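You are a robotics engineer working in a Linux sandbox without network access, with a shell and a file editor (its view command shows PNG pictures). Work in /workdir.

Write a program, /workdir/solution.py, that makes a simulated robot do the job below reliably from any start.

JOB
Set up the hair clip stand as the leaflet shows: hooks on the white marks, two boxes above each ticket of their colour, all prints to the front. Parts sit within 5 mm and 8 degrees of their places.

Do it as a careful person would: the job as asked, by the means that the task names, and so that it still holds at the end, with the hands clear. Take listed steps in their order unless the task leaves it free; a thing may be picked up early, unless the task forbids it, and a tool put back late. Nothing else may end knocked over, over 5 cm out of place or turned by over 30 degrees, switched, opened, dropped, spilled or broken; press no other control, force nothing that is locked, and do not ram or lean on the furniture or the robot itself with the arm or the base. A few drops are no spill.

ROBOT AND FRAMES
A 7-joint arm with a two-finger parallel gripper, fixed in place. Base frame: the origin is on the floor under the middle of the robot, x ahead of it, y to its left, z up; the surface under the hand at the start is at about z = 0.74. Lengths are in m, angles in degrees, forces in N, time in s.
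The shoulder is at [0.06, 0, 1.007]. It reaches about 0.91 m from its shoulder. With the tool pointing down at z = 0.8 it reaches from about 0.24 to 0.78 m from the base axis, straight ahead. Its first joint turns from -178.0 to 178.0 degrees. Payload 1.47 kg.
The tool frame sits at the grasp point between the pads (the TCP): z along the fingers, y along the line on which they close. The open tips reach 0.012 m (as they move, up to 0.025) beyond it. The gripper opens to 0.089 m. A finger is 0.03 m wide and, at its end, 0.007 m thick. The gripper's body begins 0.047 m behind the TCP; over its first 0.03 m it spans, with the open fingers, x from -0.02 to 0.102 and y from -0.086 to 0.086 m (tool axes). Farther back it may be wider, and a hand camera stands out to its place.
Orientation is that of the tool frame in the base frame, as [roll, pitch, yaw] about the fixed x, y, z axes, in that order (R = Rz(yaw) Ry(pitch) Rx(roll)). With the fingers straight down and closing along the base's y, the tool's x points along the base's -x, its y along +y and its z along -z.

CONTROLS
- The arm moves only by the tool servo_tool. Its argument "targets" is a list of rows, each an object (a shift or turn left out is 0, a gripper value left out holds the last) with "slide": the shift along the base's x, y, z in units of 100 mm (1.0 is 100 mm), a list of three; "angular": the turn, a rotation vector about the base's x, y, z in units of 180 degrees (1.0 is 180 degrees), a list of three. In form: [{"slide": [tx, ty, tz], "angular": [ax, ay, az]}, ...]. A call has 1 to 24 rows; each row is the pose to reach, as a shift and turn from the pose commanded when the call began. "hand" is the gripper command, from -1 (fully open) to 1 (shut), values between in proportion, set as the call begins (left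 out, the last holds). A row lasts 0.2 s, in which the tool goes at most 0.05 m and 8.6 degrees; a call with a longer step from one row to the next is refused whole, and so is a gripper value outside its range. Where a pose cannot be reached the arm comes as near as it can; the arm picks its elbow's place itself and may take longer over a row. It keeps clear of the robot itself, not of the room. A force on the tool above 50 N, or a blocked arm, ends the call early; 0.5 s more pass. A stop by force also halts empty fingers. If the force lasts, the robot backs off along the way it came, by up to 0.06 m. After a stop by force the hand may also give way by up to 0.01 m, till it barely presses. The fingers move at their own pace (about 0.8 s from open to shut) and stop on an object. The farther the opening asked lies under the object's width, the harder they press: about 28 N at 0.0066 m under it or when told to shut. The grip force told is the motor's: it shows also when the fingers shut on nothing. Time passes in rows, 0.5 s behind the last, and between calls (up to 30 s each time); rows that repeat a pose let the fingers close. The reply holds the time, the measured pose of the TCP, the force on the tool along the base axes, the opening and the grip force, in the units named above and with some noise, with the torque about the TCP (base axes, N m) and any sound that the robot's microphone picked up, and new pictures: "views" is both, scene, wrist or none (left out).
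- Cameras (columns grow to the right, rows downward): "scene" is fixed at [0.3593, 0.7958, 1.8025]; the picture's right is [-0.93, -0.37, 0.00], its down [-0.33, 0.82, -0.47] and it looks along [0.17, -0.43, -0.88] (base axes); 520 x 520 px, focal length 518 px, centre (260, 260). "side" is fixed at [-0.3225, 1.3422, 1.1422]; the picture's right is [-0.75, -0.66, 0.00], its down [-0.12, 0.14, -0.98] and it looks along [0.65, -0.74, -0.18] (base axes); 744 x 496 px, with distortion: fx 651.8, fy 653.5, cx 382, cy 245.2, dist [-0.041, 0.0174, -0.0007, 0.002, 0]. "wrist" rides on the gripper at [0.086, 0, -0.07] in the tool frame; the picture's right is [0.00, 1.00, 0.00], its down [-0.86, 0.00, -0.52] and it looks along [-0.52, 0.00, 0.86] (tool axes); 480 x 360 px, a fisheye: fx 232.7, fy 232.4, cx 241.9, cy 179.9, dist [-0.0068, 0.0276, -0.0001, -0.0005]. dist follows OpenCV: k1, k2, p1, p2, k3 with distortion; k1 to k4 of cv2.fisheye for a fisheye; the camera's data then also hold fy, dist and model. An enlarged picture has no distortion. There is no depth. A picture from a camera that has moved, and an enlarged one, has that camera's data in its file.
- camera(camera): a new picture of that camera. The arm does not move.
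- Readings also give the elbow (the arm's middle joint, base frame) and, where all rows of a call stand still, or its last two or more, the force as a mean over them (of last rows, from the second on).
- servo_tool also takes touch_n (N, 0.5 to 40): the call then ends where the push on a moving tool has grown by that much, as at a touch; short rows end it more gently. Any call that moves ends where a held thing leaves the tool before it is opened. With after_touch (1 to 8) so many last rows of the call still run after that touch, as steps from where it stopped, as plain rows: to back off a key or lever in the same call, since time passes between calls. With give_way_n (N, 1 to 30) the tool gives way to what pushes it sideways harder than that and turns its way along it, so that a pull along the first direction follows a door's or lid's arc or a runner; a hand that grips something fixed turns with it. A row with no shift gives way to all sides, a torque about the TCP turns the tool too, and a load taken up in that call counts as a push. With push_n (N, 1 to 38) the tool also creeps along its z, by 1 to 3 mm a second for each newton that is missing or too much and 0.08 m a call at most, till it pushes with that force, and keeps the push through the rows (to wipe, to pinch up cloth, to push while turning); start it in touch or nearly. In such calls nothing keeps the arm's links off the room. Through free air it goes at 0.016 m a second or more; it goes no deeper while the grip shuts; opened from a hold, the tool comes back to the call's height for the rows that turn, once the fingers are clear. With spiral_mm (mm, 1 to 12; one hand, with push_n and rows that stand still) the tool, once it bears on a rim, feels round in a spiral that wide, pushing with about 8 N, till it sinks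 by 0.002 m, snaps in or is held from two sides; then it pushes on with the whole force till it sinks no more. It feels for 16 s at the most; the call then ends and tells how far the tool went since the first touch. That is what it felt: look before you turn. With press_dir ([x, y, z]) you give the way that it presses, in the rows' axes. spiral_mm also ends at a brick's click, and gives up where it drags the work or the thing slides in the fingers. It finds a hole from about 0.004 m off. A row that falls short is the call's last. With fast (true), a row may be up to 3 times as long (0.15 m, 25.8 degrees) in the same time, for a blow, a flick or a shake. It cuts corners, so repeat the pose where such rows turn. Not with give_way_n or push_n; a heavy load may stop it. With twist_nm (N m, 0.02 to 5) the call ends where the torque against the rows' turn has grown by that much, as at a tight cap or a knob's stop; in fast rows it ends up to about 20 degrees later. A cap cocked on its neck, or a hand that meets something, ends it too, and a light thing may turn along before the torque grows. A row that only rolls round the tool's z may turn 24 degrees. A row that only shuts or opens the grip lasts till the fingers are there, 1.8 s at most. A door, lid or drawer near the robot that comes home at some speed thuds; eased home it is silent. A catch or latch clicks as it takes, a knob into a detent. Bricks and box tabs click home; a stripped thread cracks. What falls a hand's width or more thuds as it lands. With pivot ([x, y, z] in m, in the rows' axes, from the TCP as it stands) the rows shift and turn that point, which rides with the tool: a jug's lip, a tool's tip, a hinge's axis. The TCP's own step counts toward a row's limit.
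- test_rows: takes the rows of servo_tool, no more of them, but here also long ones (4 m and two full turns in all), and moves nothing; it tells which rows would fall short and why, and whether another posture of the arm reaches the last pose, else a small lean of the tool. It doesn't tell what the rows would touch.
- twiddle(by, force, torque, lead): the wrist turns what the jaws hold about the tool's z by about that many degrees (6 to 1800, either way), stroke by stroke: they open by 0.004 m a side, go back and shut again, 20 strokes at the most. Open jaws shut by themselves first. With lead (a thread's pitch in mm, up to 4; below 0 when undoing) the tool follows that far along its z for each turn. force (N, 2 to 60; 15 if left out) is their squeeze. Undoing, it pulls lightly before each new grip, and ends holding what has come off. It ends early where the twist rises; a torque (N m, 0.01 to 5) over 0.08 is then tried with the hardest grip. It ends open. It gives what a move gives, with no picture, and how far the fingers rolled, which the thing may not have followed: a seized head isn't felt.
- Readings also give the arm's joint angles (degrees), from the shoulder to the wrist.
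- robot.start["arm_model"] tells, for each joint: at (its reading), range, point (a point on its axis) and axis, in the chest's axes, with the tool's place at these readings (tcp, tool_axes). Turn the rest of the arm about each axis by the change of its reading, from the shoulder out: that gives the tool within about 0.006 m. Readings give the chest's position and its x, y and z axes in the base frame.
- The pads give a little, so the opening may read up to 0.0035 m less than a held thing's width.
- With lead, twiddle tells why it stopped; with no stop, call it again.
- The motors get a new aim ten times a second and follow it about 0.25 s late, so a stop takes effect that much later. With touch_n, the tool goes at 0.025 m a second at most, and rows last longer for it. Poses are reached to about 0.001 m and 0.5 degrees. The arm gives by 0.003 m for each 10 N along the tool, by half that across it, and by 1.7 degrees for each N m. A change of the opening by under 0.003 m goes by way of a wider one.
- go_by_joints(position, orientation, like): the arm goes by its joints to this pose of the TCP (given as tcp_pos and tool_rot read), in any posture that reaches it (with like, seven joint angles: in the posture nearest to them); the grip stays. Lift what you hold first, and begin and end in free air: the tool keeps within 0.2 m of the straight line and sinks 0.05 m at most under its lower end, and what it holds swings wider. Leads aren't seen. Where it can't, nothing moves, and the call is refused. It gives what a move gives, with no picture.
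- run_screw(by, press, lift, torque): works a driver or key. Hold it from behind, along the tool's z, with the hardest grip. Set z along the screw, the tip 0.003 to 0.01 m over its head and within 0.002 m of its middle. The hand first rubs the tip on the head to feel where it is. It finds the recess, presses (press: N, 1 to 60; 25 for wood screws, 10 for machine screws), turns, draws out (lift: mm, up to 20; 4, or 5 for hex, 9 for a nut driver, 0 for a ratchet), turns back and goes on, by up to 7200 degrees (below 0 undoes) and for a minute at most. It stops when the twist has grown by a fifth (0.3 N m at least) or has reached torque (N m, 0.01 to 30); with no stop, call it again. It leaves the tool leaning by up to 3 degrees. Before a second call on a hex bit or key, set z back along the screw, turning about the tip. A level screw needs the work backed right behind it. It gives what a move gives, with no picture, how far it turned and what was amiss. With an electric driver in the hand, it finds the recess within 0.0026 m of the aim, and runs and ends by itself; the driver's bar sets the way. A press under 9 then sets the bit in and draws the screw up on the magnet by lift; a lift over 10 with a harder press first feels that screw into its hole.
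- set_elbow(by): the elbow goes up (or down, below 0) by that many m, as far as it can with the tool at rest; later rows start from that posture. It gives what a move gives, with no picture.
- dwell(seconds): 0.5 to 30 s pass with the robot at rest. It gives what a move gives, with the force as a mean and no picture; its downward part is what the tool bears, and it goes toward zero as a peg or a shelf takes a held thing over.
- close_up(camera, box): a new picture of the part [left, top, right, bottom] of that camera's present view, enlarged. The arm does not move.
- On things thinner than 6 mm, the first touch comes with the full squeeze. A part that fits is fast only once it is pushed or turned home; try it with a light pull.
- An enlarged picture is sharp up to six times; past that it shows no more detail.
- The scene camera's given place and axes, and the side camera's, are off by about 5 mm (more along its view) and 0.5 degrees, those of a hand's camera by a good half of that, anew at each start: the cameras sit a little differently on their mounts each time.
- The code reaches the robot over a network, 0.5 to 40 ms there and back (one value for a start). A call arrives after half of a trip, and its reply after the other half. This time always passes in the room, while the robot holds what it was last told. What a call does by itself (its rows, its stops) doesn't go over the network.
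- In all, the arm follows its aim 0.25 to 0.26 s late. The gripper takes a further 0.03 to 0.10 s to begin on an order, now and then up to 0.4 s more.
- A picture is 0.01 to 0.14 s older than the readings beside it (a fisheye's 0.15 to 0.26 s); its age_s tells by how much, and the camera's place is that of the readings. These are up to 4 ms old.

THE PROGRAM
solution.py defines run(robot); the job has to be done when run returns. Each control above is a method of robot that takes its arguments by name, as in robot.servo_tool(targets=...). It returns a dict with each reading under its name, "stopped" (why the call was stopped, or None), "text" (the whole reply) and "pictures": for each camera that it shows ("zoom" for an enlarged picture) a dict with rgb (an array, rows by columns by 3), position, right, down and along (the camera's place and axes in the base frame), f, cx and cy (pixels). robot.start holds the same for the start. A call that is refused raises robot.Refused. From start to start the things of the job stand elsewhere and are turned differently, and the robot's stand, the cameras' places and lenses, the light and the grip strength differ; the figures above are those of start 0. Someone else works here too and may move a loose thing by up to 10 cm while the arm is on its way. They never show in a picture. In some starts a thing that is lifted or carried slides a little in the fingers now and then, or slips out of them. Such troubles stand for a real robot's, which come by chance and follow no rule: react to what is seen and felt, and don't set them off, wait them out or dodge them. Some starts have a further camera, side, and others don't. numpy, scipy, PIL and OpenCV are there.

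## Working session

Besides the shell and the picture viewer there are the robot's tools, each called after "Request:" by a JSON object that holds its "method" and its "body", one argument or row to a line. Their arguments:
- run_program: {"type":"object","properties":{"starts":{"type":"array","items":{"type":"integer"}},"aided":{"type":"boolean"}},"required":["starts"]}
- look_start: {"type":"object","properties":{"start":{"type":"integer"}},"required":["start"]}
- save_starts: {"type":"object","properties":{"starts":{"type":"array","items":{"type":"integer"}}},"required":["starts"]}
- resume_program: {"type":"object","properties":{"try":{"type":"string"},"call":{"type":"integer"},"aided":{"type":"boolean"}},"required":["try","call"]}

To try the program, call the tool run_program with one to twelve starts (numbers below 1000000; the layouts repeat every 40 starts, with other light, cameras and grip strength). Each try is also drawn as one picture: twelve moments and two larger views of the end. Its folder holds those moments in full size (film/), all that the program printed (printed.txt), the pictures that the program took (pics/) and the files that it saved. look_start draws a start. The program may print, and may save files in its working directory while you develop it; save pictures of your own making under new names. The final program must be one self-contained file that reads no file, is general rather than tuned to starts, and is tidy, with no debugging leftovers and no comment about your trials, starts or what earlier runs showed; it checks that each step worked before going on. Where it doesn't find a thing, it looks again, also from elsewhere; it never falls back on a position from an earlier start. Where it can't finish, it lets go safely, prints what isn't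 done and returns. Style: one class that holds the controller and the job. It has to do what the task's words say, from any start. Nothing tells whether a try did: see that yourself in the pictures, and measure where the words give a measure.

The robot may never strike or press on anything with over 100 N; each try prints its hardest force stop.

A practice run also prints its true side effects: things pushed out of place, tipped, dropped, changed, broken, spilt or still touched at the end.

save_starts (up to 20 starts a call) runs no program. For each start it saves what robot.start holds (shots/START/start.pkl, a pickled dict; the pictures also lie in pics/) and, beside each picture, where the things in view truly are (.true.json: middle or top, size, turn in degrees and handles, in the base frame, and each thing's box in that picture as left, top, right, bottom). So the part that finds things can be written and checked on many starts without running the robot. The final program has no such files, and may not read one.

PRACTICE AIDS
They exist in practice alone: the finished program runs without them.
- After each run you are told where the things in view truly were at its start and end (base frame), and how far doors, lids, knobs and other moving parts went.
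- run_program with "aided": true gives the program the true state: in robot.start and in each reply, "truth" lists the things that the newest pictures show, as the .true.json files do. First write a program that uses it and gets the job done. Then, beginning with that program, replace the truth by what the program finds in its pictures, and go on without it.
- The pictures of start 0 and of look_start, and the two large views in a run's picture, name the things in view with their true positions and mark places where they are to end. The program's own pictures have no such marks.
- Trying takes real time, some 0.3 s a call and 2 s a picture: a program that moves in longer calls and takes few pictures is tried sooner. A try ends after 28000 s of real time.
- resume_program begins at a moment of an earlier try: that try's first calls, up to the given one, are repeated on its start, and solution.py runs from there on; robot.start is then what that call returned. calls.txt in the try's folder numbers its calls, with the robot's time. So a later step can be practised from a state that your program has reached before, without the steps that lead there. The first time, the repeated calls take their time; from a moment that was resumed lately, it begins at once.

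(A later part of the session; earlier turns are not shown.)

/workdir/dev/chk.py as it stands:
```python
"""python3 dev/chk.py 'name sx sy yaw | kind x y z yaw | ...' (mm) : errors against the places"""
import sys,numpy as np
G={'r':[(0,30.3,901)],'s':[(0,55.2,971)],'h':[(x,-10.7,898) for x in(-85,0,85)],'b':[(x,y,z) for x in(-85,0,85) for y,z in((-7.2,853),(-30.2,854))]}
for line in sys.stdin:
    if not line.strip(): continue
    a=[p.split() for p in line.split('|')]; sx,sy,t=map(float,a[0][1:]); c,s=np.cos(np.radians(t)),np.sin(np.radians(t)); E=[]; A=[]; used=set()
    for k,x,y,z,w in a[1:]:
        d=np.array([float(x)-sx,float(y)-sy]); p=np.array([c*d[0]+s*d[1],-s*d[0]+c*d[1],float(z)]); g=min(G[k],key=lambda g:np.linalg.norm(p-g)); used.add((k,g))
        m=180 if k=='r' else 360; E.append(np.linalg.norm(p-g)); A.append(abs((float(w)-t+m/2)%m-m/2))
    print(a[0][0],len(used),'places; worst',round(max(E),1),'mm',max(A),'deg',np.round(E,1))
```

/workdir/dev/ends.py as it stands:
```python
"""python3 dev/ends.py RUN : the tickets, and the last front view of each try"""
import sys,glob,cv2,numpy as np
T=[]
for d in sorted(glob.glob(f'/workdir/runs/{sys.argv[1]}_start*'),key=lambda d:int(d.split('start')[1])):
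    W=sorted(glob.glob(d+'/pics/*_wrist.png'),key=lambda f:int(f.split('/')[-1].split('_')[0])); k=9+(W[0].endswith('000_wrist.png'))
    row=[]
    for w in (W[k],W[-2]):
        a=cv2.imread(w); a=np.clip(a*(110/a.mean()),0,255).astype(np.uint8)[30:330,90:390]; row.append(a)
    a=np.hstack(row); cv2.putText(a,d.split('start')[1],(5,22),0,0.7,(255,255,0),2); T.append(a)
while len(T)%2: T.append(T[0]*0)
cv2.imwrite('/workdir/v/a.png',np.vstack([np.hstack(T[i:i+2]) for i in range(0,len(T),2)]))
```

View /workdir/v/a.png

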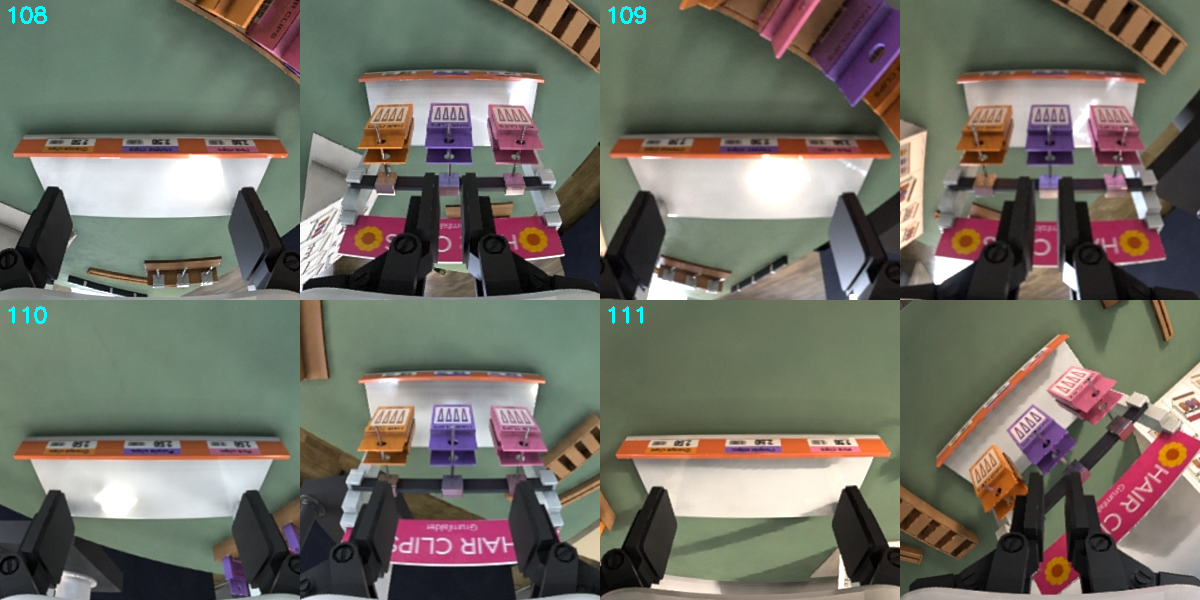

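Request:
{"method": "run_program", "body": {
  "starts": [112,113,114,115,116,117,118,119]
}}

```text
start 112: the program ran to its end; ended at 678 s after 444 calls; force stops 0; side effects: none; picture: runs/046_start112/film.png
truly, at the start (base frame, m): peg stand middle [0.504, 0.133, 0.85], turned 143.0 degrees; hook bar middle [0.61, 0.471, 0.751], turned -89.0 degrees; header sign middle [0.508, -0.239, 0.775], turned 164.0 degrees; bar hook middle [0.401, 0.434, 0.773], turned -28.0 degrees; hair clip box middle [0.408, -0.098, 0.794], turned -92.0 degrees; hair clip box middle [0.54, -0.102, 0.794], turned -92.0 degrees; bar hook middle [0.447, 0.387, 0.752], turned -34.0 degrees; hair clip box middle [0.364, -0.097, 0.794], turned -92.0 degrees; hair clip box middle [0.496, -0.101, 0.794], turned -92.0 degrees; bar hook middle [0.499, 0.383, 0.773], turned -28.0 degrees; hair clip box middle [0.452, -0.1, 0.794], turned -92.0 degrees; hair clip box middle [0.584, -0.103, 0.794], turned -92.0 degrees
truly, at the end (base frame, m): peg stand middle [0.504, 0.133, 0.85], turned 143.0 degrees; hook bar middle [0.487, 0.109, 0.901], turned 143.0 degrees; header sign middle [0.472, 0.088, 0.971], turned 143.0 degrees; bar hook middle [0.579, 0.09, 0.898], turned 143.0 degrees; hair clip box middle [0.59, 0.105, 0.854], turned 143.0 degrees; hair clip box middle [0.577, 0.087, 0.853], turned 143.0 degrees; bar hook middle [0.442, 0.192, 0.898], turned 143.0 degrees; hair clip box middle [0.522, 0.156, 0.854], turned 143.0 degrees; hair clip box middle [0.509, 0.138, 0.853], turned 143.0 degrees; bar hook middle [0.511, 0.141, 0.898], turned 143.0 degrees; hair clip box middle [0.454, 0.207, 0.854], turned 143.0 degrees; hair clip box middle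 [0.441, 0.191, 0.853], turned 143.0 degrees; slotted carton middle [0.473, -0.1, 0.756], turned -91.0 degrees

start 113: the program ran to its end; ended at 654 s after 446 calls; force stops 0; side effects: none; picture: runs/046_start113/film.png
truly, at the start (base frame, m): peg stand middle [0.527, 0.298, 0.85], turned -4.0 degrees; hook bar middle [0.431, 0.697, 0.755], turned 4.0 degrees; header sign middle [0.524, -0.098, 0.775], turned -172.0 degrees; bar hook middle [0.315, 0.56, 0.773], turned -11.0 degrees; hair clip box middle [0.326, 0.019, 0.794], turned -98.0 degrees; hair clip box middle [0.456, 0.0, 0.794], turned -98.0 degrees; bar hook middle [0.37, 0.55, 0.773], turned -11.0 degrees; hair clip box middle [0.282, 0.025, 0.794], turned -98.0 degrees; hair clip box middle [0.413, 0.006, 0.794], turned -98.0 degrees; bar hook middle [0.424, 0.54, 0.773], turned -11.0 degrees; hair clip box middle [0.369, 0.012, 0.794], turned -98.0 degrees; hair clip box middle [0.5, -0.006, 0.794], turned -98.0 degrees; hook holder middle [0.375, 0.58, 0.762], turned -11.0 degrees
truly, at the end (base frame, m): peg stand middle [0.527, 0.298, 0.85], turned -4.0 degrees; hook bar middle [0.53, 0.327, 0.901], turned -4.0 degrees; header sign middle [0.531, 0.352, 0.971], turned -4.0 degrees; bar hook middle [0.528, 0.287, 0.898], turned -4.0 degrees; hair clip box middle [0.442, 0.272, 0.854], turned -5.0 degrees; hair clip box middle [0.443, 0.296, 0.853], turned -4.0 degrees; bar hook middle [0.612, 0.281, 0.898], turned -4.0 degrees; hair clip box middle [0.527, 0.266, 0.854], turned -4.0 degrees; hair clip box middle [0.528, 0.289, 0.853], turned -4.0 degrees; bar hook middle [0.443, 0.293, 0.898], turned -4.0 degrees; hair clip box middle [0.611, 0.261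, 0.854], turned -4.0 degrees; hair clip box middle [0.613, 0.283, 0.853], turned -4.0 degrees
the sign has shifted too far in the fingers

start 114: the program ran to its end; ended at 585 s after 390 calls; force stops 0; side effects: none; picture: runs/046_start114/film.png
truly, at the start (base frame, m): peg stand middle [0.32, -0.481, 0.85], turned -122.0 degrees; hook bar middle [0.42, -0.249, 0.751], turned 7.0 degrees; header sign middle [-0.088, -0.471, 0.775], turned 92.0 degrees; bar hook middle [0.531, -0.378, 0.773], turned -80.0 degrees; hair clip box middle [0.083, -0.325, 0.794], turned 161.0 degrees; hair clip box middle [0.041, -0.45, 0.794], turned 161.0 degrees; bar hook middle [0.54, -0.432, 0.773], turned -80.0 degrees; hair clip box middle [0.097, -0.283, 0.794], turned 161.0 degrees; hair clip box middle [0.055, -0.408, 0.794], turned 161.0 degrees; bar hook middle [0.529, -0.488, 0.752], turned -64.0 degrees; hair clip box middle [0.069, -0.367, 0.794], turned 161.0 degrees; hair clip box middle [0.027, -0.492, 0.794], turned 161.0 degrees
truly, at the end (base frame, m): peg stand middle [0.32, -0.481, 0.85], turned -122.0 degrees; hook bar middle [0.346, -0.496, 0.901], turned 58.0 degrees; header sign middle [0.367, -0.51, 0.971], turned -123.0 degrees; bar hook middle [0.311, -0.476, 0.898], turned -122.0 degrees; hair clip box middle [0.341, -0.394, 0.854], turned -123.0 degrees; hair clip box middle [0.358, -0.405, 0.853], turned -123.0 degrees; bar hook middle [0.357, -0.404, 0.898], turned -122.0 degrees; hair clip box middle [0.293, -0.464, 0.854], turned -122.0 degrees; hair clip box middle [0.313, -0.477, 0.853], turned -122.0 degrees; bar hook middle [0.266, -0.546, 0.898], turned -122.0 degrees; hair clip box middle [0.25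, -0.536, 0.854], turned -122.0 degrees; hair clip box middle [0.268, -0.548, 0.853], turned -122.0 degrees; slotted carton middle [0.062, -0.387, 0.756], turned 161.0 degrees; hook holder middle [0.571, -0.427, 0.762], turned -81.0 degrees

start 115: the program ran to its end; ended at 757 s after 519 calls; force stops 0; side effects: none; picture: runs/046_start115/film.png
truly, at the start (base frame, m): peg stand middle [0.562, 0.155, 0.85], turned 72.0 degrees; hook bar middle [0.54, 0.668, 0.751], turned 21.0 degrees; header sign middle [0.579, -0.281, 0.775], turned 178.0 degrees; bar hook middle [0.392, 0.389, 0.773], turned 10.0 degrees; hair clip box middle [0.467, -0.162, 0.794], turned -74.0 degrees; hair clip box middle [0.595, -0.126, 0.794], turned -74.0 degrees; bar hook middle [0.446, 0.398, 0.773], turned 10.0 degrees; hair clip box middle [0.425, -0.174, 0.794], turned -74.0 degrees; hair clip box middle [0.552, -0.138, 0.794], turned -74.0 degrees; bar hook middle [0.5, 0.408, 0.773], turned 10.0 degrees; hair clip box middle [0.51, -0.15, 0.794], turned -74.0 degrees; hair clip box middle [0.637, -0.115, 0.794], turned -74.0 degrees; slotted carton middle [0.531, -0.144, 0.756], turned -74.0 degrees
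truly, at the end (base frame, m): peg stand middle [0.562, 0.155, 0.85], turned 72.0 degrees; hook bar middle [0.533, 0.164, 0.901], turned -108.0 degrees; header sign middle [0.51, 0.172, 0.971], turned 72.0 degrees; bar hook middle [0.597, 0.233, 0.898], turned 72.0 degrees; hair clip box middle [0.545, 0.072, 0.853], turned 72.0 degrees; hair clip box middle [0.566, 0.065, 0.854], turned 73.0 degrees; bar hook middle [0.572, 0.152, 0.898], turned 72.0 degrees; hair clip box middle [0.569, 0.153, 0.853], turned 73.0 degrees; hair clip box middle [0.592, 0.146, 0.854], turned 73.0 degrees; bar hook middle [0.547, 0.071, 0.898], turned 72.0 degrees; hair clip box middle [0.595, 0.233, 0.853], turned 72.0 degrees; hair clip box middle [0.618, 0.226, 0.854], turned 73.0 degrees; hook holder middle [0.441, 0.428, 0.762], turned 10.0 degrees; leaflet middle [0.824, 0.535, 0.873], turned -92.0 degrees
the hand cannot be lined up
the sign slipped out of the fingers

start 116: the program ran to its end; ended at 526 s after 360 calls; force stops 0; side effects: none; picture: runs/046_start116/film.png
truly, at the start (base frame, m): peg stand middle [0.668, 0.034, 0.85], turned -177.0 degrees; hook bar middle [0.539, 0.471, 0.755], turned -3.0 degrees; header sign middle [0.577, -0.348, 0.775], turned -164.0 degrees; bar hook middle [0.439, 0.284, 0.773], turned 20.0 degrees; hair clip box middle [0.527, -0.135, 0.794], turned -110.0 degrees; hair clip box middle [0.651, -0.181, 0.794], turned -110.0 degrees; bar hook middle [0.49, 0.303, 0.773], turned 20.0 degrees; hair clip box middle [0.486, -0.12, 0.794], turned -110.0 degrees; hair clip box middle [0.609, -0.166, 0.794], turned -110.0 degrees; bar hook middle [0.542, 0.321, 0.773], turned 20.0 degrees; hair clip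 box middle [0.568, -0.15, 0.794], turned -110.0 degrees; hair clip box middle [0.692, -0.196, 0.794], turned -110.0 degrees; hook holder middle [0.48, 0.331, 0.762], turned 20.0 degrees; slotted carton middle [0.589, -0.158, 0.756], turned -110.0 degrees
truly, at the end (base frame, m): peg stand middle [0.668, 0.034, 0.85], turned -177.0 degrees; hook bar middle [0.67, 0.004, 0.901], turned 3.0 degrees; header sign middle [0.671, -0.021, 0.971], turned -177.0 degrees; bar hook middle [0.584, 0.04, 0.898], turned -177.0 degrees; hair clip box middle [0.752, 0.069, 0.854], turned -177.0 degrees; hair clip box middle [0.754, 0.046, 0.853], turned -177.0 degrees; bar hook middle [0.753, 0.049, 0.898], turned -177.0 degrees; hair clip box middle [0.667, 0.041, 0.853], turned -177.0 degrees; hair clip box middle [0.666, 0.064, 0.854], turned -177.0 degrees; bar hook middle [0.667, 0.044, 0.898], turned -177.0 degrees; hair clip box middle [0.583, 0.06, 0.854], turned -177.0 degrees; hair clip box middle [0.584, 0.036, 0.853], turned -177.0 degrees; slotted carton middle [0.587, -0.157, 0.756], turned -111.0 degrees

start 117: the program ran to its end; ended at 768 s after 493 calls; force stops 0; side effects: none; picture: runs/046_start117/film.png
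truly, at the start (base frame, m): peg stand middle [0.266, -0.472, 0.85], turned 7.0 degrees; hook bar middle [0.787, -0.47, 0.751], turned -101.0 degrees; header sign middle [-0.152, -0.378, 0.775], turned 64.0 degrees; bar hook middle [0.525, -0.372, 0.773], turned -72.0 degrees; hair clip box middle [0.044, -0.411, 0.794], turned -177.0 degrees; hair clip box middle [0.052, -0.543, 0.794], turned -177.0 degrees; bar hook middle [0.513, -0.439, 0.752], turned -75.0 degrees; hair clip box middle [0.042, -0.367, 0.794], turned -177.0 degrees; hair clip box middle [0.049, -0.499, 0.794], turned -177.0 degrees; bar hook middle [0.548, -0.496, 0.753], turned -52.0 degrees; hair clip box middle [0.047, -0.455, 0.794], turned -177.0 degrees; hair clip box middle [0.054, -0.587, 0.794], turned -177.0 degrees
truly, at the end (base frame, m): peg stand middle [0.266, -0.472, 0.85], turned 7.0 degrees; hook bar middle [0.262, -0.442, 0.901], turned 7.0 degrees; header sign middle [0.26, -0.417, 0.971], turned 7.0 degrees; bar hook middle [0.182, -0.492, 0.898], turned 7.0 degrees; hair clip box middle [0.184, -0.513, 0.854], turned 6.0 degrees; hair clip box middle [0.182, -0.491, 0.853], turned 6.0 degrees; bar hook middle [0.265, -0.483, 0.898], turned 7.0 degrees; hair clip box middle [0.265, -0.481, 0.853], turned 7.0 degrees; hair clip box middle [0.268, -0.503, 0.854], turned 6.0 degrees; bar hook middle [0.352, -0.473, 0.898], turned 7.0 degrees; hair clip box middle [0.354, -0.494, 0.854], turned 7.0 degrees; hair clip box middle [0.352, -0.471, 0.853], turned 7.0 degrees; slotted carton middle [0.048, -0.477, 0.756], turned -177.0 degrees
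the bar slipped out of the fingers

start 118: the program ran to its end; ended at 677 s after 446 calls; force stops 0; side effects: none; picture: runs/046_start118/film.png
truly, at the start (base frame, m): peg stand middle [0.469, 0.275, 0.85], turned -112.0 degrees; hook bar middle [0.38, 0.692, 0.755], turned -9.0 degrees; header sign middle [0.385, -0.155, 0.775], turned 179.0 degrees; bar hook middle [0.373, 0.512, 0.752], turned -26.0 degrees; hair clip box middle [0.317, 0.003, 0.794], turned -80.0 degrees; hair clip box middle [0.447, 0.026, 0.794], turned -80.0 degrees; bar hook middle [0.432, 0.533, 0.773], turned -22.0 degrees; hair clip box middle [0.274, -0.005, 0.794], turned -80.0 degrees; hair clip box middle [0.404, 0.018, 0.794], turned -80.0 degrees; bar hook middle [0.483, 0.513, 0.773], turned -22.0 degrees; hair clip box middle [0.361, 0.011, 0.794], turned -80.0 degrees; hair clip box middle [0.491, 0.034, 0.794], turned -80.0 degrees; hook holder middle [0.444, 0.561, 0.762], turned -22.0 degrees; bar holder middle [0.38, 0.692, 0.745], turned -9.0 degrees
truly, at the end (base frame, m): peg stand middle [0.469, 0.275, 0.85], turned -112.0 degrees; hook bar middle [0.497, 0.264, 0.901], turned 68.0 degrees; header sign middle [0.521, 0.255, 0.971], turned -112.0 degrees; bar hook middle [0.46, 0.28, 0.898], turned -112.0 degrees; hair clip box middle [0.472, 0.366, 0.854], turned -112.0 degrees; hair clip box middle [0.494, 0.357, 0.853], turned -112.0 degrees; bar hook middle [0.491, 0.358, 0.898], turned -112.0 degrees; hair clip box middle [0.441, 0.288, 0.854], turned -112.0 degrees; hair clip box middle [0.463, 0.279, 0.853], turned -112.0 degrees; bar hook middle [0.428, 0.199, 0.898], turned -112.0 degrees; hair clip box middle [0.41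, 0.206, 0.854], turned -112.0 degrees; hair clip box middle [0.429, 0.198, 0.853], turned -112.0 degrees; hook holder middle [0.444, 0.562, 0.762], turned -22.0 degrees
the bar is not where it was

start 119: the program ran to its end; ended at 485 s after 341 calls; force stops 0; side effects: none; picture: runs/046_start119/film.png
truly, at the start (base frame, m): peg stand middle [0.472, 0.18, 0.85], turned -18.0 degrees; hook bar middle [0.382, 0.622, 0.755], turned 16.0 degrees; header sign middle [0.412, -0.203, 0.775], turned 175.0 degrees; bar hook middle [0.37, 0.468, 0.773], turned -37.0 degrees; hair clip box middle [0.431, -0.038, 0.794], turned -89.0 degrees; hair clip box middle [0.563, -0.036, 0.794], turned -89.0 degrees; bar hook middle [0.414, 0.435, 0.773], turned -37.0 degrees; hair clip box middle [0.387, -0.039, 0.794], turned -89.0 degrees; hair clip box middle [0.519, -0.037, 0.794], turned -89.0 degrees; bar hook middle [0.457, 0.402, 0.773], turned -37.0 degrees; hair clip box middle [0.475, -0.037, 0.794], turned -89.0 degrees; hair clip box middle [0.607, -0.035, 0.794], turned -89.0 degrees; hook holder middle [0.432, 0.459, 0.762], turned -37.0 degrees; bar holder middle [0.382, 0.622, 0.745], turned 16.0 degrees
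truly, at the end (base frame, m): peg stand middle [0.472, 0.18, 0.85], turned -18.0 degrees; hook bar middle [0.482, 0.208, 0.901], turned 162.0 degrees; header sign middle [0.489, 0.231, 0.971], turned -18.0 degrees; bar hook middle [0.548, 0.143, 0.898], turned -18.0 degrees; hair clip box middle [0.389, 0.2, 0.853], turned -19.0 degrees; hair clip box middle [0.381, 0.176, 0.854], turned -19.0 degrees; bar hook middle [0.388, 0.197, 0.898], turned -18.0 degrees; hair clip box middle [0.462, 0.15, 0.854], turned -18.0 degrees; hair clip box middle [0.469, 0.172, 0.853], turned -18.0 degrees; bar hook middle [0.468, 0.17, 0.898], turned -18.0 degrees; hair clip box middle [0.542, 0.124, 0.854], turned -18.0 degrees; hair clip box middle [0.549, 0.145, 0.853], turned -18.0 degrees; slotted carton middle [0.497, -0.037, 0.756], turned -89.0 degrees; hook holder middle [0.431, 0.458, 0.762], turned -37.0 degrees
```

```bash
cd /workdir && python3 dev/ends.py 046 && python3 dev/chk.py <<E
112 504 133 143|r 487 109 901 143|s 472 88 971 143|h 579 90 898 143|b 590 105 854 143|b 577 87 853 143|h 442 192 898 143|b 522 156 854 143|b 509 138 853 143|h 511 141 898 143|b 454 207 854 143|b 441 191 853 143
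113 527 298 -4|r 530 327 901 -4|s 531 352 971 -4|h 528 287 898 -4|b 442 272 854 -5|b 443 296 853 -4|h 612 281 898 -4|b 527 266 854 -4|b 528 289 853 -4|h 443 293 898 -4|b 611 261 854 -4|b 613 283 853 -4
114 320 -481 -122|r 346 -496 901 58|s 367 -510 971 -123|h 311 -476 898 -122|b 341 -394 854 -123|b 358 -405 853 -123|h 357 -404 898 -122|b 293 -464 854 -122|b 313 -477 853 -122|h 266 -546 898 -122|b 250 -536 854 -122|b 268 -548 853 -122
115 562 155 72|r 533 164 901 -108|s 510 172 971 72|h 597 233 898 72|b 545 72 853 72|b 566 65 854 73|h 572 152 898 72|b 569 153 853 73|b 592 146 854 73|h 547 71 898 72|b 595 233 853 72|b 618 226 854 73
116 668 34 -177|r 670 4 901 3|s 671 -21 971 -177|h 584 40 898 -177|b 752 69 854 -177|b 754 46 853 -177|h 753 49 898 -177|b 667 41 853 -177|b 666 64 854 -177|h 667 44 898 -177|b 583 60 854 -177|b 584 36 853 -177
117 266 -472 7|r 262 -442 901 7|s 260 -417 971 7|h 182 -492 898 7|b 184 -513 854 6|b 182 -491 853 6|h 265 -483 898 7|b 265 -481 853 7|b 268 -503 854 6|h 352 -473 898 7|b 354 -494 854 7|b 352 -471 853 7
118 469 275 -112|r 497 264 901 68|s 521 255 971 -112|h 460 280 898 -112|b 472 366 854 -112|b 494 357 853 -112|h 491 358 898 -112|b 441 288 854 -112|b 463 279 853 -112|h 428 199 898 -112|b 410 206 854 -112|b 429 198 853 -112
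119 472 180 -18|r 482 208 901 162|s 489 231 971 -18|h 548 143 898 -18|b 389 200 853 -19|b 381 176 854 -19|h 388 197 898 -18|b 462 150 854 -18|b 469 172 853 -18|h 468 170 898 -18|b 542 124 854 -18|b 549 145 853 -18
E
```

```text
112 11 places; worst 1.5 mm 0.0 deg [1.3 1.5 0.8 1.  1.  0.9 1.1 1.  0.8 1.3 1.2]
113 11 places; worst 2.8 mm 1.0 deg [1.5 1.1 1.8 2.6 1.5 1.  2.8 2.4 1.6 1.6 2.5]
114 11 places; worst 1.9 mm 1.0 deg [1.1 0.3 0.7 1.9 0.9 1.3 1.7 0.9 1.4 1.3 1.5]
115 11 places; worst 2.4 mm 1.0 deg [0.4 0.5 1.5 2.4 1.6 0.4 0.3 1.3 1.1 0.6 1.1]
116 11 places; worst 1.5 mm 0.0 deg [0.5 0.2 1.5 0.8 1.5 0.7 0.7 0.4 0.8 1.5 1.5]
117 11 places; worst 2.6 mm 1.0 deg [0.3 0.8 1.4 1.5 1.6 2.3 2.6 2.  0.8 2.4 2.3]
118 11 places; worst 1.7 mm 0.0 deg [0.4 1.1 1.4 1.2 0.5 0.2 1.7 1.5 1.4 1.7 1.7]
119 11 places; worst 2.5 mm 1.0 deg [1.  1.5 1.6 0.6 1.8 0.9 1.4 1.4 0.7 1.8 2.5]
```

View /workdir/v/a.png

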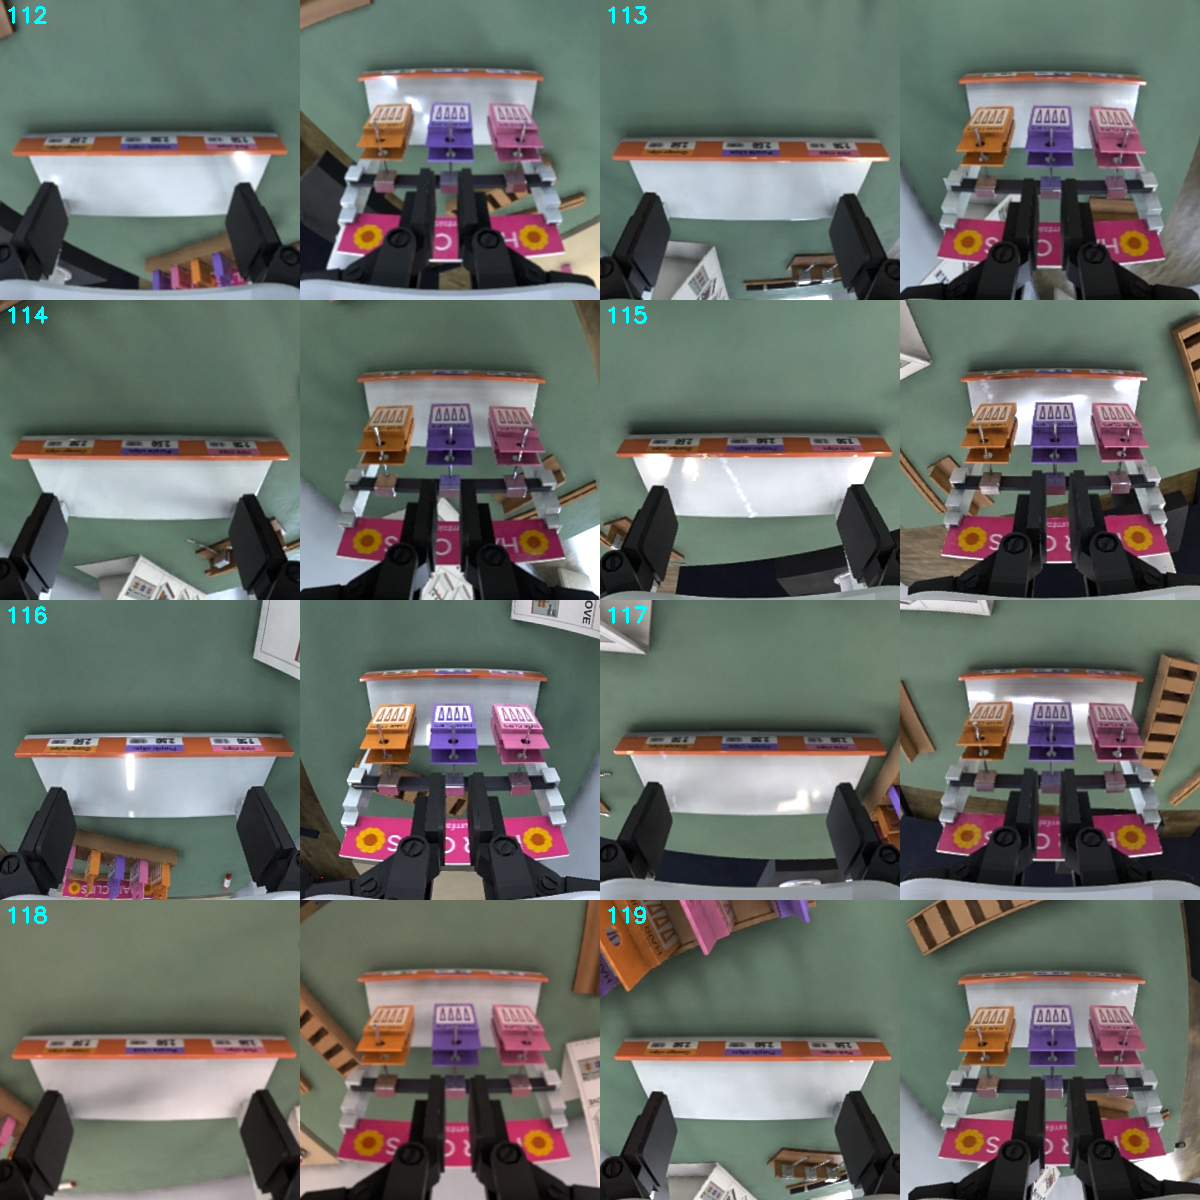

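Request:
{"method": "run_program", "body": {
  "starts": [120,121,122,123,124,125,126,127,128,129]
}}

```text
start 120: the program ran to its end; ended at 587 s after 376 calls; force stops 0; side effects: none; picture: runs/047_start120/film.png
truly, at the start (base frame, m): peg stand middle [0.575, 0.263, 0.85], turned -172.0 degrees; hook bar middle [0.502, 0.601, 0.755], turned 2.0 degrees; header sign middle [0.517, -0.244, 0.775], turned -166.0 degrees; bar hook middle [0.358, 0.424, 0.752], turned -54.0 degrees; hair clip box middle [0.417, -0.094, 0.794], turned -98.0 degrees; hair clip box middle [0.548, -0.112, 0.794], turned -98.0 degrees; bar hook middle [0.442, 0.439, 0.773], turned -11.0 degrees; hair clip box middle [0.373, -0.088, 0.794], turned -98.0 degrees; hair clip box middle [0.504, -0.106, 0.794], turned -98.0 degrees; bar hook middle [0.496, 0.429, 0.773], turned -11.0 degrees; hair clip box middle [0.461, -0.1, 0.794], turned -98.0 degrees; hair clip box middle [0.591, -0.118, 0.794], turned -98.0 degrees; slotted carton middle [0.482, -0.103, 0.756], turned -98.0 degrees
truly, at the end (base frame, m): peg stand middle [0.575, 0.263, 0.85], turned -172.0 degrees; hook bar middle [0.579, 0.234, 0.901], turned 8.0 degrees; header sign middle [0.583, 0.209, 0.971], turned -172.0 degrees; bar hook middle [0.575, 0.274, 0.898], turned -172.0 degrees; hair clip box middle [0.659, 0.282, 0.853], turned -172.0 degrees; hair clip box middle [0.656, 0.303, 0.854], turned -172.0 degrees; bar hook middle [0.49, 0.262, 0.898], turned -172.0 degrees; hair clip box middle [0.572, 0.294, 0.854], turned -172.0 degrees; hair clip box middle [0.575, 0.272, 0.853], turned -172.0 degrees; bar hook middle [0.658, 0.285, 0.898], turned -172.0 degrees;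 hair clip box middle [0.488, 0.283, 0.854], turned -173.0 degrees; hair clip box middle [0.491, 0.259, 0.853], turned -172.0 degrees; hook holder middle [0.448, 0.468, 0.762], turned -11.0 degrees; leaflet middle [0.867, 0.527, 0.873], turned -95.0 degrees
the hook slipped out of the fingers

start 121: the program ran to its end; ended at 545 s after 372 calls; force stops 0; side effects: none; picture: runs/047_start121/film.png
truly, at the start (base frame, m): peg stand middle [0.585, 0.154, 0.85], turned -81.0 degrees; hook bar middle [0.508, 0.55, 0.751], turned -1.0 degrees; header sign middle [0.524, -0.259, 0.775], turned 173.0 degrees; bar hook middle [0.423, 0.379, 0.752], turned -8.0 degrees; hair clip box middle [0.55, -0.077, 0.794], turned -94.0 degrees; hair clip box middle [0.682, -0.087, 0.794], turned -94.0 degrees; bar hook middle [0.487, 0.406, 0.773], turned -14.0 degrees; hair clip box middle [0.506, -0.074, 0.794], turned -94.0 degrees; hair clip box middle [0.638, -0.084, 0.794], turned -94.0 degrees; bar hook middle [0.54, 0.392, 0.773], turned -14.0 degrees; hair clip box middle [0.594, -0.08, 0.794], turned -94.0 degrees; hair clip box middle [0.725, -0.09, 0.794], turned -94.0 degrees; slotted carton middle [0.616, -0.082, 0.756], turned -94.0 degrees
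truly, at the end (base frame, m): peg stand middle [0.585, 0.154, 0.85], turned -81.0 degrees; hook bar middle [0.615, 0.158, 0.901], turned -81.0 degrees; header sign middle [0.639, 0.162, 0.971], turned -81.0 degrees; bar hook middle [0.575, 0.152, 0.898], turned -81.0 degrees; hair clip box middle [0.542, 0.233, 0.854], turned -81.0 degrees; hair clip box middle [0.564, 0.236, 0.853], turned -81.0 degrees; bar hook middle [0.588, 0.069, 0.898], turned -81.0 degrees; hair clip box middle [0.578, 0.153, 0.853], turned -81.0 degrees; hair clip box middle [0.555, 0.149, 0.854], turned -81.0 degrees; bar hook middle [0.562, 0.236, 0.898], turned -81.0 degrees; hair clip box middle [0.569, 0.066, 0.854], turned -81.0 degrees; hair clip box middle [0.591, 0.069, 0.853], turned -81.0 degrees; slotted carton middle [0.615, -0.082, 0.756], turned -94.0 degrees

start 122: the program ran to its end; ended at 570 s after 383 calls; force stops 0; side effects: none; picture: runs/047_start122/film.png
truly, at the start (base frame, m): peg stand middle [0.517, -0.317, 0.85], turned 55.0 degrees; hook bar middle [0.512, -0.042, 0.751], turned 53.0 degrees; header sign middle [0.132, -0.568, 0.775], turned 119.0 degrees; bar hook middle [0.623, -0.087, 0.773], turned -36.0 degrees; hair clip box middle [0.195, -0.432, 0.794], turned -140.0 degrees; hair clip box middle [0.28, -0.533, 0.794], turned -140.0 degrees; bar hook middle [0.667, -0.12, 0.773], turned -36.0 degrees; hair clip box middle [0.166, -0.399, 0.794], turned -140.0 degrees; hair clip box middle [0.252, -0.5, 0.794], turned -140.0 degrees; bar hook middle [0.712, -0.152, 0.773], turned -36.0 degrees; hair clip box middle [0.223, -0.466, 0.794], turned -140.0 degrees; hair clip box middle [0.308, -0.567, 0.794],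 turned -140.0 degrees; slotted carton middle [0.237, -0.483, 0.756], turned -140.0 degrees; sign holder middle [0.132, -0.568, 0.75], turned -61.0 degrees
truly, at the end (base frame, m): peg stand middle [0.517, -0.317, 0.85], turned 55.0 degrees; hook bar middle [0.492, -0.299, 0.901], turned 55.0 degrees; header sign middle [0.47, -0.286, 0.971], turned 55.0 degrees; bar hook middle [0.476, -0.394, 0.898], turned 55.0 degrees; hair clip box middle [0.494, -0.406, 0.854], turned 55.0 degrees; hair clip box middle [0.474, -0.392, 0.853], turned 55.0 degrees; bar hook middle [0.526, -0.322, 0.898], turned 55.0 degrees; hair clip box middle [0.524, -0.321, 0.853], turned 56.0 degrees; hair clip box middle [0.543, -0.334, 0.854], turned 55.0 degrees; bar hook middle [0.575, -0.251, 0.898], turned 55.0 degrees; hair clip box middle [0.591, -0.262, 0.854], turned 55.0 degrees; hair clip box middle [0.573, -0.25, 0.853], turned 55.0 degrees; hook holder middle [0.684, -0.096, 0.762], turned -35.0 degrees
the bar slipped out of the fingers

start 123: the program ran to its end; ended at 508 s after 361 calls; force stops 0; side effects: none; picture: runs/047_start123/film.png
truly, at the start (base frame, m): peg stand middle [0.518, 0.161, 0.85], turned -89.0 degrees; hook bar middle [0.448, 0.647, 0.751], turned 5.0 degrees; header sign middle [0.518, -0.266, 0.775], turned -166.0 degrees; bar hook middle [0.369, 0.433, 0.773], turned -12.0 degrees; hair clip box middle [0.395, -0.093, 0.794], turned -86.0 degrees; hair clip box middle [0.527, -0.085, 0.794], turned -86.0 degrees; bar hook middle [0.422, 0.421, 0.773], turned -12.0 degrees; hair clip box middle [0.351, -0.096, 0.794], turned -86.0 degrees; hair clip box middle [0.483, -0.087, 0.794], turned -86.0 degrees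; bar hook middle [0.47, 0.392, 0.752], turned 0.0 degrees; hair clip box middle [0.439, -0.09, 0.794], turned -86.0 degrees; hair clip box middle [0.571, -0.082, 0.794], turned -86.0 degrees; hook holder middle [0.429, 0.451, 0.762], turned -12.0 degrees; bar holder middle [0.456, 0.59, 0.745], turned 0.0 degrees
truly, at the end (base frame, m): peg stand middle [0.518, 0.161, 0.85], turned -89.0 degrees; hook bar middle [0.548, 0.161, 0.901], turned 91.0 degrees; header sign middle [0.573, 0.162, 0.971], turned -89.0 degrees; bar hook middle [0.506, 0.246, 0.898], turned -89.0 degrees; hair clip box middle [0.509, 0.246, 0.853], turned -88.0 degrees; hair clip box middle [0.485, 0.246, 0.854], turned -89.0 degrees; bar hook middle [0.507, 0.161, 0.898], turned -89.0 degrees; hair clip box middle [0.488, 0.161, 0.854], turned -89.0 degrees; hair clip box middle [0.51, 0.161, 0.853], turned -89.0 degrees; bar hook middle [0.509, 0.076, 0.898], turned -89.0 degrees; hair clip box middle [0.489, 0.075, 0.854], turned -89.0 degrees; hair clip box middle [0.512, 0.076, 0.853], turned -89.0 degrees; slotted carton middle [0.46, -0.089, 0.756], turned -86.0 degrees

start 124: the program ran to its end; ended at 503 s after 351 calls; force stops 0; side effects: none; picture: runs/047_start124/film.png
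truly, at the start (base frame, m): peg stand middle [0.504, 0.246, 0.85], turned -100.0 degrees; hook bar middle [0.432, 0.725, 0.751], turned 160.0 degrees; header sign middle [0.444, -0.174, 0.775], turned 160.0 degrees; bar hook middle [0.238, 0.483, 0.754], turned -122.0 degrees; hair clip box middle [0.408, -0.032, 0.794], turned -79.0 degrees; hair clip box middle [0.537, -0.006, 0.794], turned -79.0 degrees; bar hook middle [0.329, 0.476, 0.773], turned 18.0 degrees; hair clip box middle [0.365, -0.04, 0.794], turned -79.0 degrees; hair clip box middle [0.494, -0.015, 0.794], turned -79.0 degrees; bar hook middle [0.382, 0.494, 0.773], turned 18.0 degrees; hair clip box middle [0.451, -0.023, 0.794], turned -79.0 degrees; hair clip box middle [0.58, 0.002, 0.794], turned -79.0 degrees; slotted carton middle [0.472, -0.019, 0.756], turned -79.0 degrees; sign holder middle [0.444, -0.174, 0.75], turned -20.0 degrees
truly, at the end (base frame, m): peg stand middle [0.504, 0.246, 0.85], turned -100.0 degrees; hook bar middle [0.534, 0.24, 0.901], turned 80.0 degrees; header sign middle [0.559, 0.236, 0.971], turned -100.0 degrees; bar hook middle [0.51, 0.332, 0.898], turned -100.0 degrees; hair clip box middle [0.512, 0.331, 0.853], turned -100.0 degrees; hair clip box middle [0.49, 0.335, 0.854], turned -101.0 degrees; bar hook middle [0.494, 0.248, 0.898], turned -100.0 degrees; hair clip box middle [0.475, 0.251, 0.854], turned -101.0 degrees; hair clip box middle [0.496, 0.247, 0.853], turned -101.0 degrees; bar hook middle [0.479, 0.164, 0.898], turned -100.0 degrees; hair clip box middle [0.459, 0.168, 0.854], turned -100.0 degrees; hair clip box middle [0.482, 0.164, 0.853], turned -100.0 degrees; leaflet middle [0.728, 0.549, 0.873], turned -89.0 degrees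; hook holder middle [0.32, 0.505, 0.762], turned 18.0 degrees

start 125: the program ran to its end; ended at 557 s after 385 calls; force stops 0; side effects: none; picture: runs/047_start125/film.png
truly, at the start (base frame, m): peg stand middle [0.506, 0.274, 0.85], turned -162.0 degrees; hook bar middle [0.37, 0.74, 0.751], turned -173.0 degrees; header sign middle [0.372, -0.112, 0.775], turned 178.0 degrees; bar hook middle [0.273, 0.515, 0.773], turned 10.0 degrees; hair clip box middle [0.421, 0.046, 0.794], turned -108.0 degrees; hair clip box middle [0.546, 0.005, 0.794], turned -108.0 degrees; bar hook middle [0.327, 0.524, 0.773], turned 10.0 degrees; hair clip box middle [0.379, 0.06, 0.794], turned -108.0 degrees; hair clip box middle [0.505, 0.019, 0.794], turned -108.0 degrees; bar hook middle [0.421, 0.553, 0.752], turned 89.0 degrees; hair clip box middle [0.463, 0.032, 0.794], turned -108.0 degrees; hair clip box middle [0.588, -0.009, 0.794], turned -108.0 degrees; hook holder middle [0.322, 0.554, 0.762], turned 10.0 degrees; bar holder middle [0.406, 0.69, 0.745], turned 0.0 degrees
truly, at the end (base frame, m): peg stand middle [0.506, 0.274, 0.85], turned -162.0 degrees; hook bar middle [0.516, 0.245, 0.901], turned -162.0 degrees; header sign middle [0.522, 0.221, 0.971], turned -162.0 degrees; bar hook middle [0.585, 0.311, 0.898], turned -162.0 degrees; hair clip box middle [0.586, 0.308, 0.853], turned -162.0 degrees; hair clip box middle [0.579, 0.329, 0.854], turned -162.0 degrees; bar hook middle [0.502, 0.284, 0.898], turned -162.0 degrees; hair clip box middle [0.496, 0.303, 0.854], turned -162.0 degrees; hair clip box middle [0.503, 0.281, 0.853], turned -162.0 degrees; bar hook middle [0.422, 0.257, 0.898], turned -162.0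 degrees; hair clip box middle [0.422, 0.256, 0.853], turned -161.0 degrees; hair clip box middle [0.416, 0.277, 0.854], turned -162.0 degrees; slotted carton middle [0.482, 0.026, 0.756], turned -108.0 degrees

start 126: the program ran to its end; ended at 538 s after 354 calls; force stops 0; side effects: none; picture: runs/047_start126/film.png
truly, at the start (base frame, m): peg stand middle [0.563, 0.162, 0.85], turned 67.0 degrees; hook bar middle [0.43, 0.71, 0.751], turned 8.0 degrees; header sign middle [0.584, -0.247, 0.775], turned 158.0 degrees; bar hook middle [0.428, 0.422, 0.773], turned 9.0 degrees; hair clip box middle [0.386, -0.072, 0.794], turned -105.0 degrees; hair clip box middle [0.514, -0.106, 0.794], turned -105.0 degrees; bar hook middle [0.482, 0.431, 0.773], turned 9.0 degrees; hair clip box middle [0.344, -0.061, 0.794], turned -105.0 degrees; hair clip box middle [0.471, -0.095, 0.794], turned -105.0 degrees; bar hook middle [0.537, 0.439, 0.773], turned 9.0 degrees; hair clip box middle [0.429, -0.084, 0.794], turned -105.0 degrees; hair clip box middle [0.557, -0.118, 0.794], turned -105.0 degrees; slotted carton middle [0.45, -0.089, 0.756], turned -105.0 degrees; hook holder middle [0.477, 0.461, 0.762], turned 9.0 degrees
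truly, at the end (base frame, m): peg stand middle [0.563, 0.162, 0.85], turned 67.0 degrees; hook bar middle [0.535, 0.174, 0.901], turned -113.0 degrees; header sign middle [0.512, 0.185, 0.971], turned 67.0 degrees; bar hook middle [0.54, 0.08, 0.898], turned 67.0 degrees; hair clip box middle [0.539, 0.08, 0.853], turned 68.0 degrees; hair clip box middle [0.559, 0.072, 0.854], turned 67.0 degrees; bar hook middle [0.572, 0.158, 0.898], turned 67.0 degrees; hair clip box middle [0.591, 0.151, 0.854], turned 67.0 degrees; hair clip box middle [0.57, 0.159, 0.853], turned 67.0 degrees; bar hook middle [0.605, 0.236, 0.898], turned 67.0 degrees; hair clip box middle [0.624, 0.229, 0.854], turned 67.0 degrees; hair clip box middle [0.603, 0.237, 0.853], turned 67.0 degrees; hook holder middle [0.478, 0.459, 0.762], turned 10.0 degrees

start 127: the program ran to its end; ended at 657 s after 426 calls; force stops 0; side effects: none; picture: runs/047_start127/film.png
truly, at the start (base frame, m): peg stand middle [0.605, 0.298, 0.85], turned -6.0 degrees; hook bar middle [0.411, 0.615, 0.751], turned 2.0 degrees; header sign middle [0.469, -0.149, 0.775], turned -171.0 degrees; bar hook middle [0.376, 0.507, 0.773], turned -28.0 degrees; hair clip box middle [0.49, 0.011, 0.794], turned -99.0 degrees; hair clip box middle [0.62, -0.011, 0.794], turned -99.0 degrees; bar hook middle [0.425, 0.482, 0.773], turned -28.0 degrees; hair clip box middle [0.446, 0.018, 0.794], turned -99.0 degrees; hair clip box middle [0.577, -0.003, 0.794], turned -99.0 degrees; bar hook middle [0.473, 0.456, 0.773], turned -28.0 degrees; hair clip box middle [0.533, 0.004, 0.794], turned -99.0 degrees; hair clip box middle [0.663, -0.018, 0.794], turned -99.0 degrees; hook holder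 middle [0.439, 0.509, 0.762], turned -28.0 degrees
truly, at the end (base frame, m): peg stand middle [0.605, 0.298, 0.85], turned -6.0 degrees; hook bar middle [0.609, 0.328, 0.901], turned -6.0 degrees; header sign middle [0.611, 0.353, 0.971], turned -6.0 degrees; bar hook middle [0.69, 0.279, 0.898], turned -6.0 degrees; hair clip box middle [0.52, 0.299, 0.853], turned -6.0 degrees; hair clip box middle [0.518, 0.277, 0.854], turned -6.0 degrees; bar hook middle [0.52, 0.296, 0.898], turned -6.0 degrees; hair clip box middle [0.606, 0.291, 0.853], turned -5.0 degrees; hair clip box middle [0.603, 0.267, 0.854], turned -5.0 degrees; bar hook middle [0.605, 0.288, 0.898], turned -6.0 degrees; hair clip box middle [0.688, 0.259, 0.854], turned -6.0 degrees; hair clip box middle [0.689, 0.281, 0.853], turned -6.0 degrees; slotted carton middle [0.554, 0.0, 0.756], turned -99.0 degrees; hook holder middle [0.439, 0.509, 0.762], turned -28.0 degrees
the box slipped out of the fingers

start 128: the program ran to its end; ended at 497 s after 345 calls; force stops 0; side effects: none; picture: runs/047_start128/film.png
truly, at the start (base frame, m): peg stand middle [0.515, 0.204, 0.85], turned -6.0 degrees; hook bar middle [0.437, 0.687, 0.751], turned 0.0 degrees; header sign middle [0.445, -0.236, 0.775], turned -165.0 degrees; bar hook middle [0.41, 0.474, 0.773], turned -9.0 degrees; hair clip box middle [0.465, -0.015, 0.794], turned -98.0 degrees; hair clip box middle [0.595, -0.035, 0.794], turned -98.0 degrees; bar hook middle [0.464, 0.465, 0.773], turned -9.0 degrees; hair clip box middle [0.421, -0.009, 0.794], turned -98.0 degrees; hair clip box middle [0.552, -0.028, 0.794], turned -98.0 degrees; bar hook middle [0.518, 0.456, 0.773], turned -9.0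 degrees; hair clip box middle [0.508, -0.022, 0.794], turned -98.0 degrees; hair clip box middle [0.639, -0.041, 0.794], turned -98.0 degrees; slotted carton middle [0.53, -0.025, 0.756], turned -98.0 degrees
truly, at the end (base frame, m): peg stand middle [0.515, 0.204, 0.85], turned -6.0 degrees; hook bar middle [0.518, 0.233, 0.901], turned -6.0 degrees; header sign middle [0.521, 0.259, 0.971], turned -6.0 degrees; bar hook middle [0.43, 0.202, 0.898], turned -6.0 degrees; hair clip box middle [0.428, 0.182, 0.854], turned -6.0 degrees; hair clip box middle [0.43, 0.206, 0.853], turned -6.0 degrees; bar hook middle [0.513, 0.193, 0.898], turned -6.0 degrees; hair clip box middle [0.511, 0.174, 0.854], turned -6.0 degrees; hair clip box middle [0.514, 0.197, 0.853], turned -6.0 degrees; bar hook middle [0.599, 0.184, 0.898], turned -6.0 degrees; hair clip box middle [0.598, 0.165, 0.854], turned -6.0 degrees; hair clip box middle [0.6, 0.188, 0.853], turned -6.0 degrees; slotted carton middle [0.529, -0.025, 0.756], turned -98.0 degrees; hook holder middle [0.469, 0.496, 0.762], turned -9.0 degrees

start 129: the program ran to its end; ended at 578 s after 397 calls; force stops 0; side effects: none; picture: runs/047_start129/film.png
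truly, at the start (base frame, m): peg stand middle [0.674, 0.137, 0.85], turned -172.0 degrees; hook bar middle [0.359, 0.347, 0.751], turned -86.0 degrees; header sign middle [0.642, -0.24, 0.775], turned 179.0 degrees; bar hook middle [0.49, 0.379, 0.773], turned 3.0 degrees; hair clip box middle [0.551, -0.077, 0.794], turned -101.0 degrees; hair clip box middle [0.68, -0.103, 0.794], turned -101.0 degrees; bar hook middle [0.544, 0.382, 0.773], turned 3.0 degrees; hair clip box middle [0.508, -0.069, 0.794], turned -101.0 degrees; hair clip box middle [0.637, -0.094, 0.794], turned -101.0 degrees; bar hook middle [0.619, 0.347, 0.752], turned -1.0 degrees; hair clip box middle [0.594, -0.086, 0.794], turned -101.0 degrees; hair clip box middle [0.724, -0.111, 0.794], turned -101.0 degrees; slotted carton middle [0.616, -0.09, 0.756], turned -101.0 degrees
truly, at the end (base frame, m): peg stand middle [0.674, 0.137, 0.85], turned -172.0 degrees; hook bar middle [0.678, 0.108, 0.901], turned -172.0 degrees; header sign middle [0.682, 0.082, 0.971], turned -172.0 degrees; bar hook middle [0.757, 0.16, 0.898], turned -172.0 degrees; hair clip box middle [0.758, 0.157, 0.853], turned -172.0 degrees; hair clip box middle [0.754, 0.179, 0.854], turned -172.0 degrees; bar hook middle [0.59, 0.136, 0.898], turned -172.0 degrees; hair clip box middle [0.674, 0.146, 0.853], turned -172.0 degrees; hair clip box middle [0.671, 0.168, 0.854], turned -172.0 degrees; bar hook middle [0.673, 0.148, 0.898], turned -172.0 degrees; hair clip box middle [0.587, 0.156, 0.854], turned -172.0 degrees; hair clip box middle [0.59, 0.134, 0.853], turned -172.0 degrees; slotted carton middle [0.615, -0.09, 0.756], turned -101.0 degrees; hook holder middle [0.543, 0.412, 0.762], turned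 3.0 degrees
there is no way to grip the box
```

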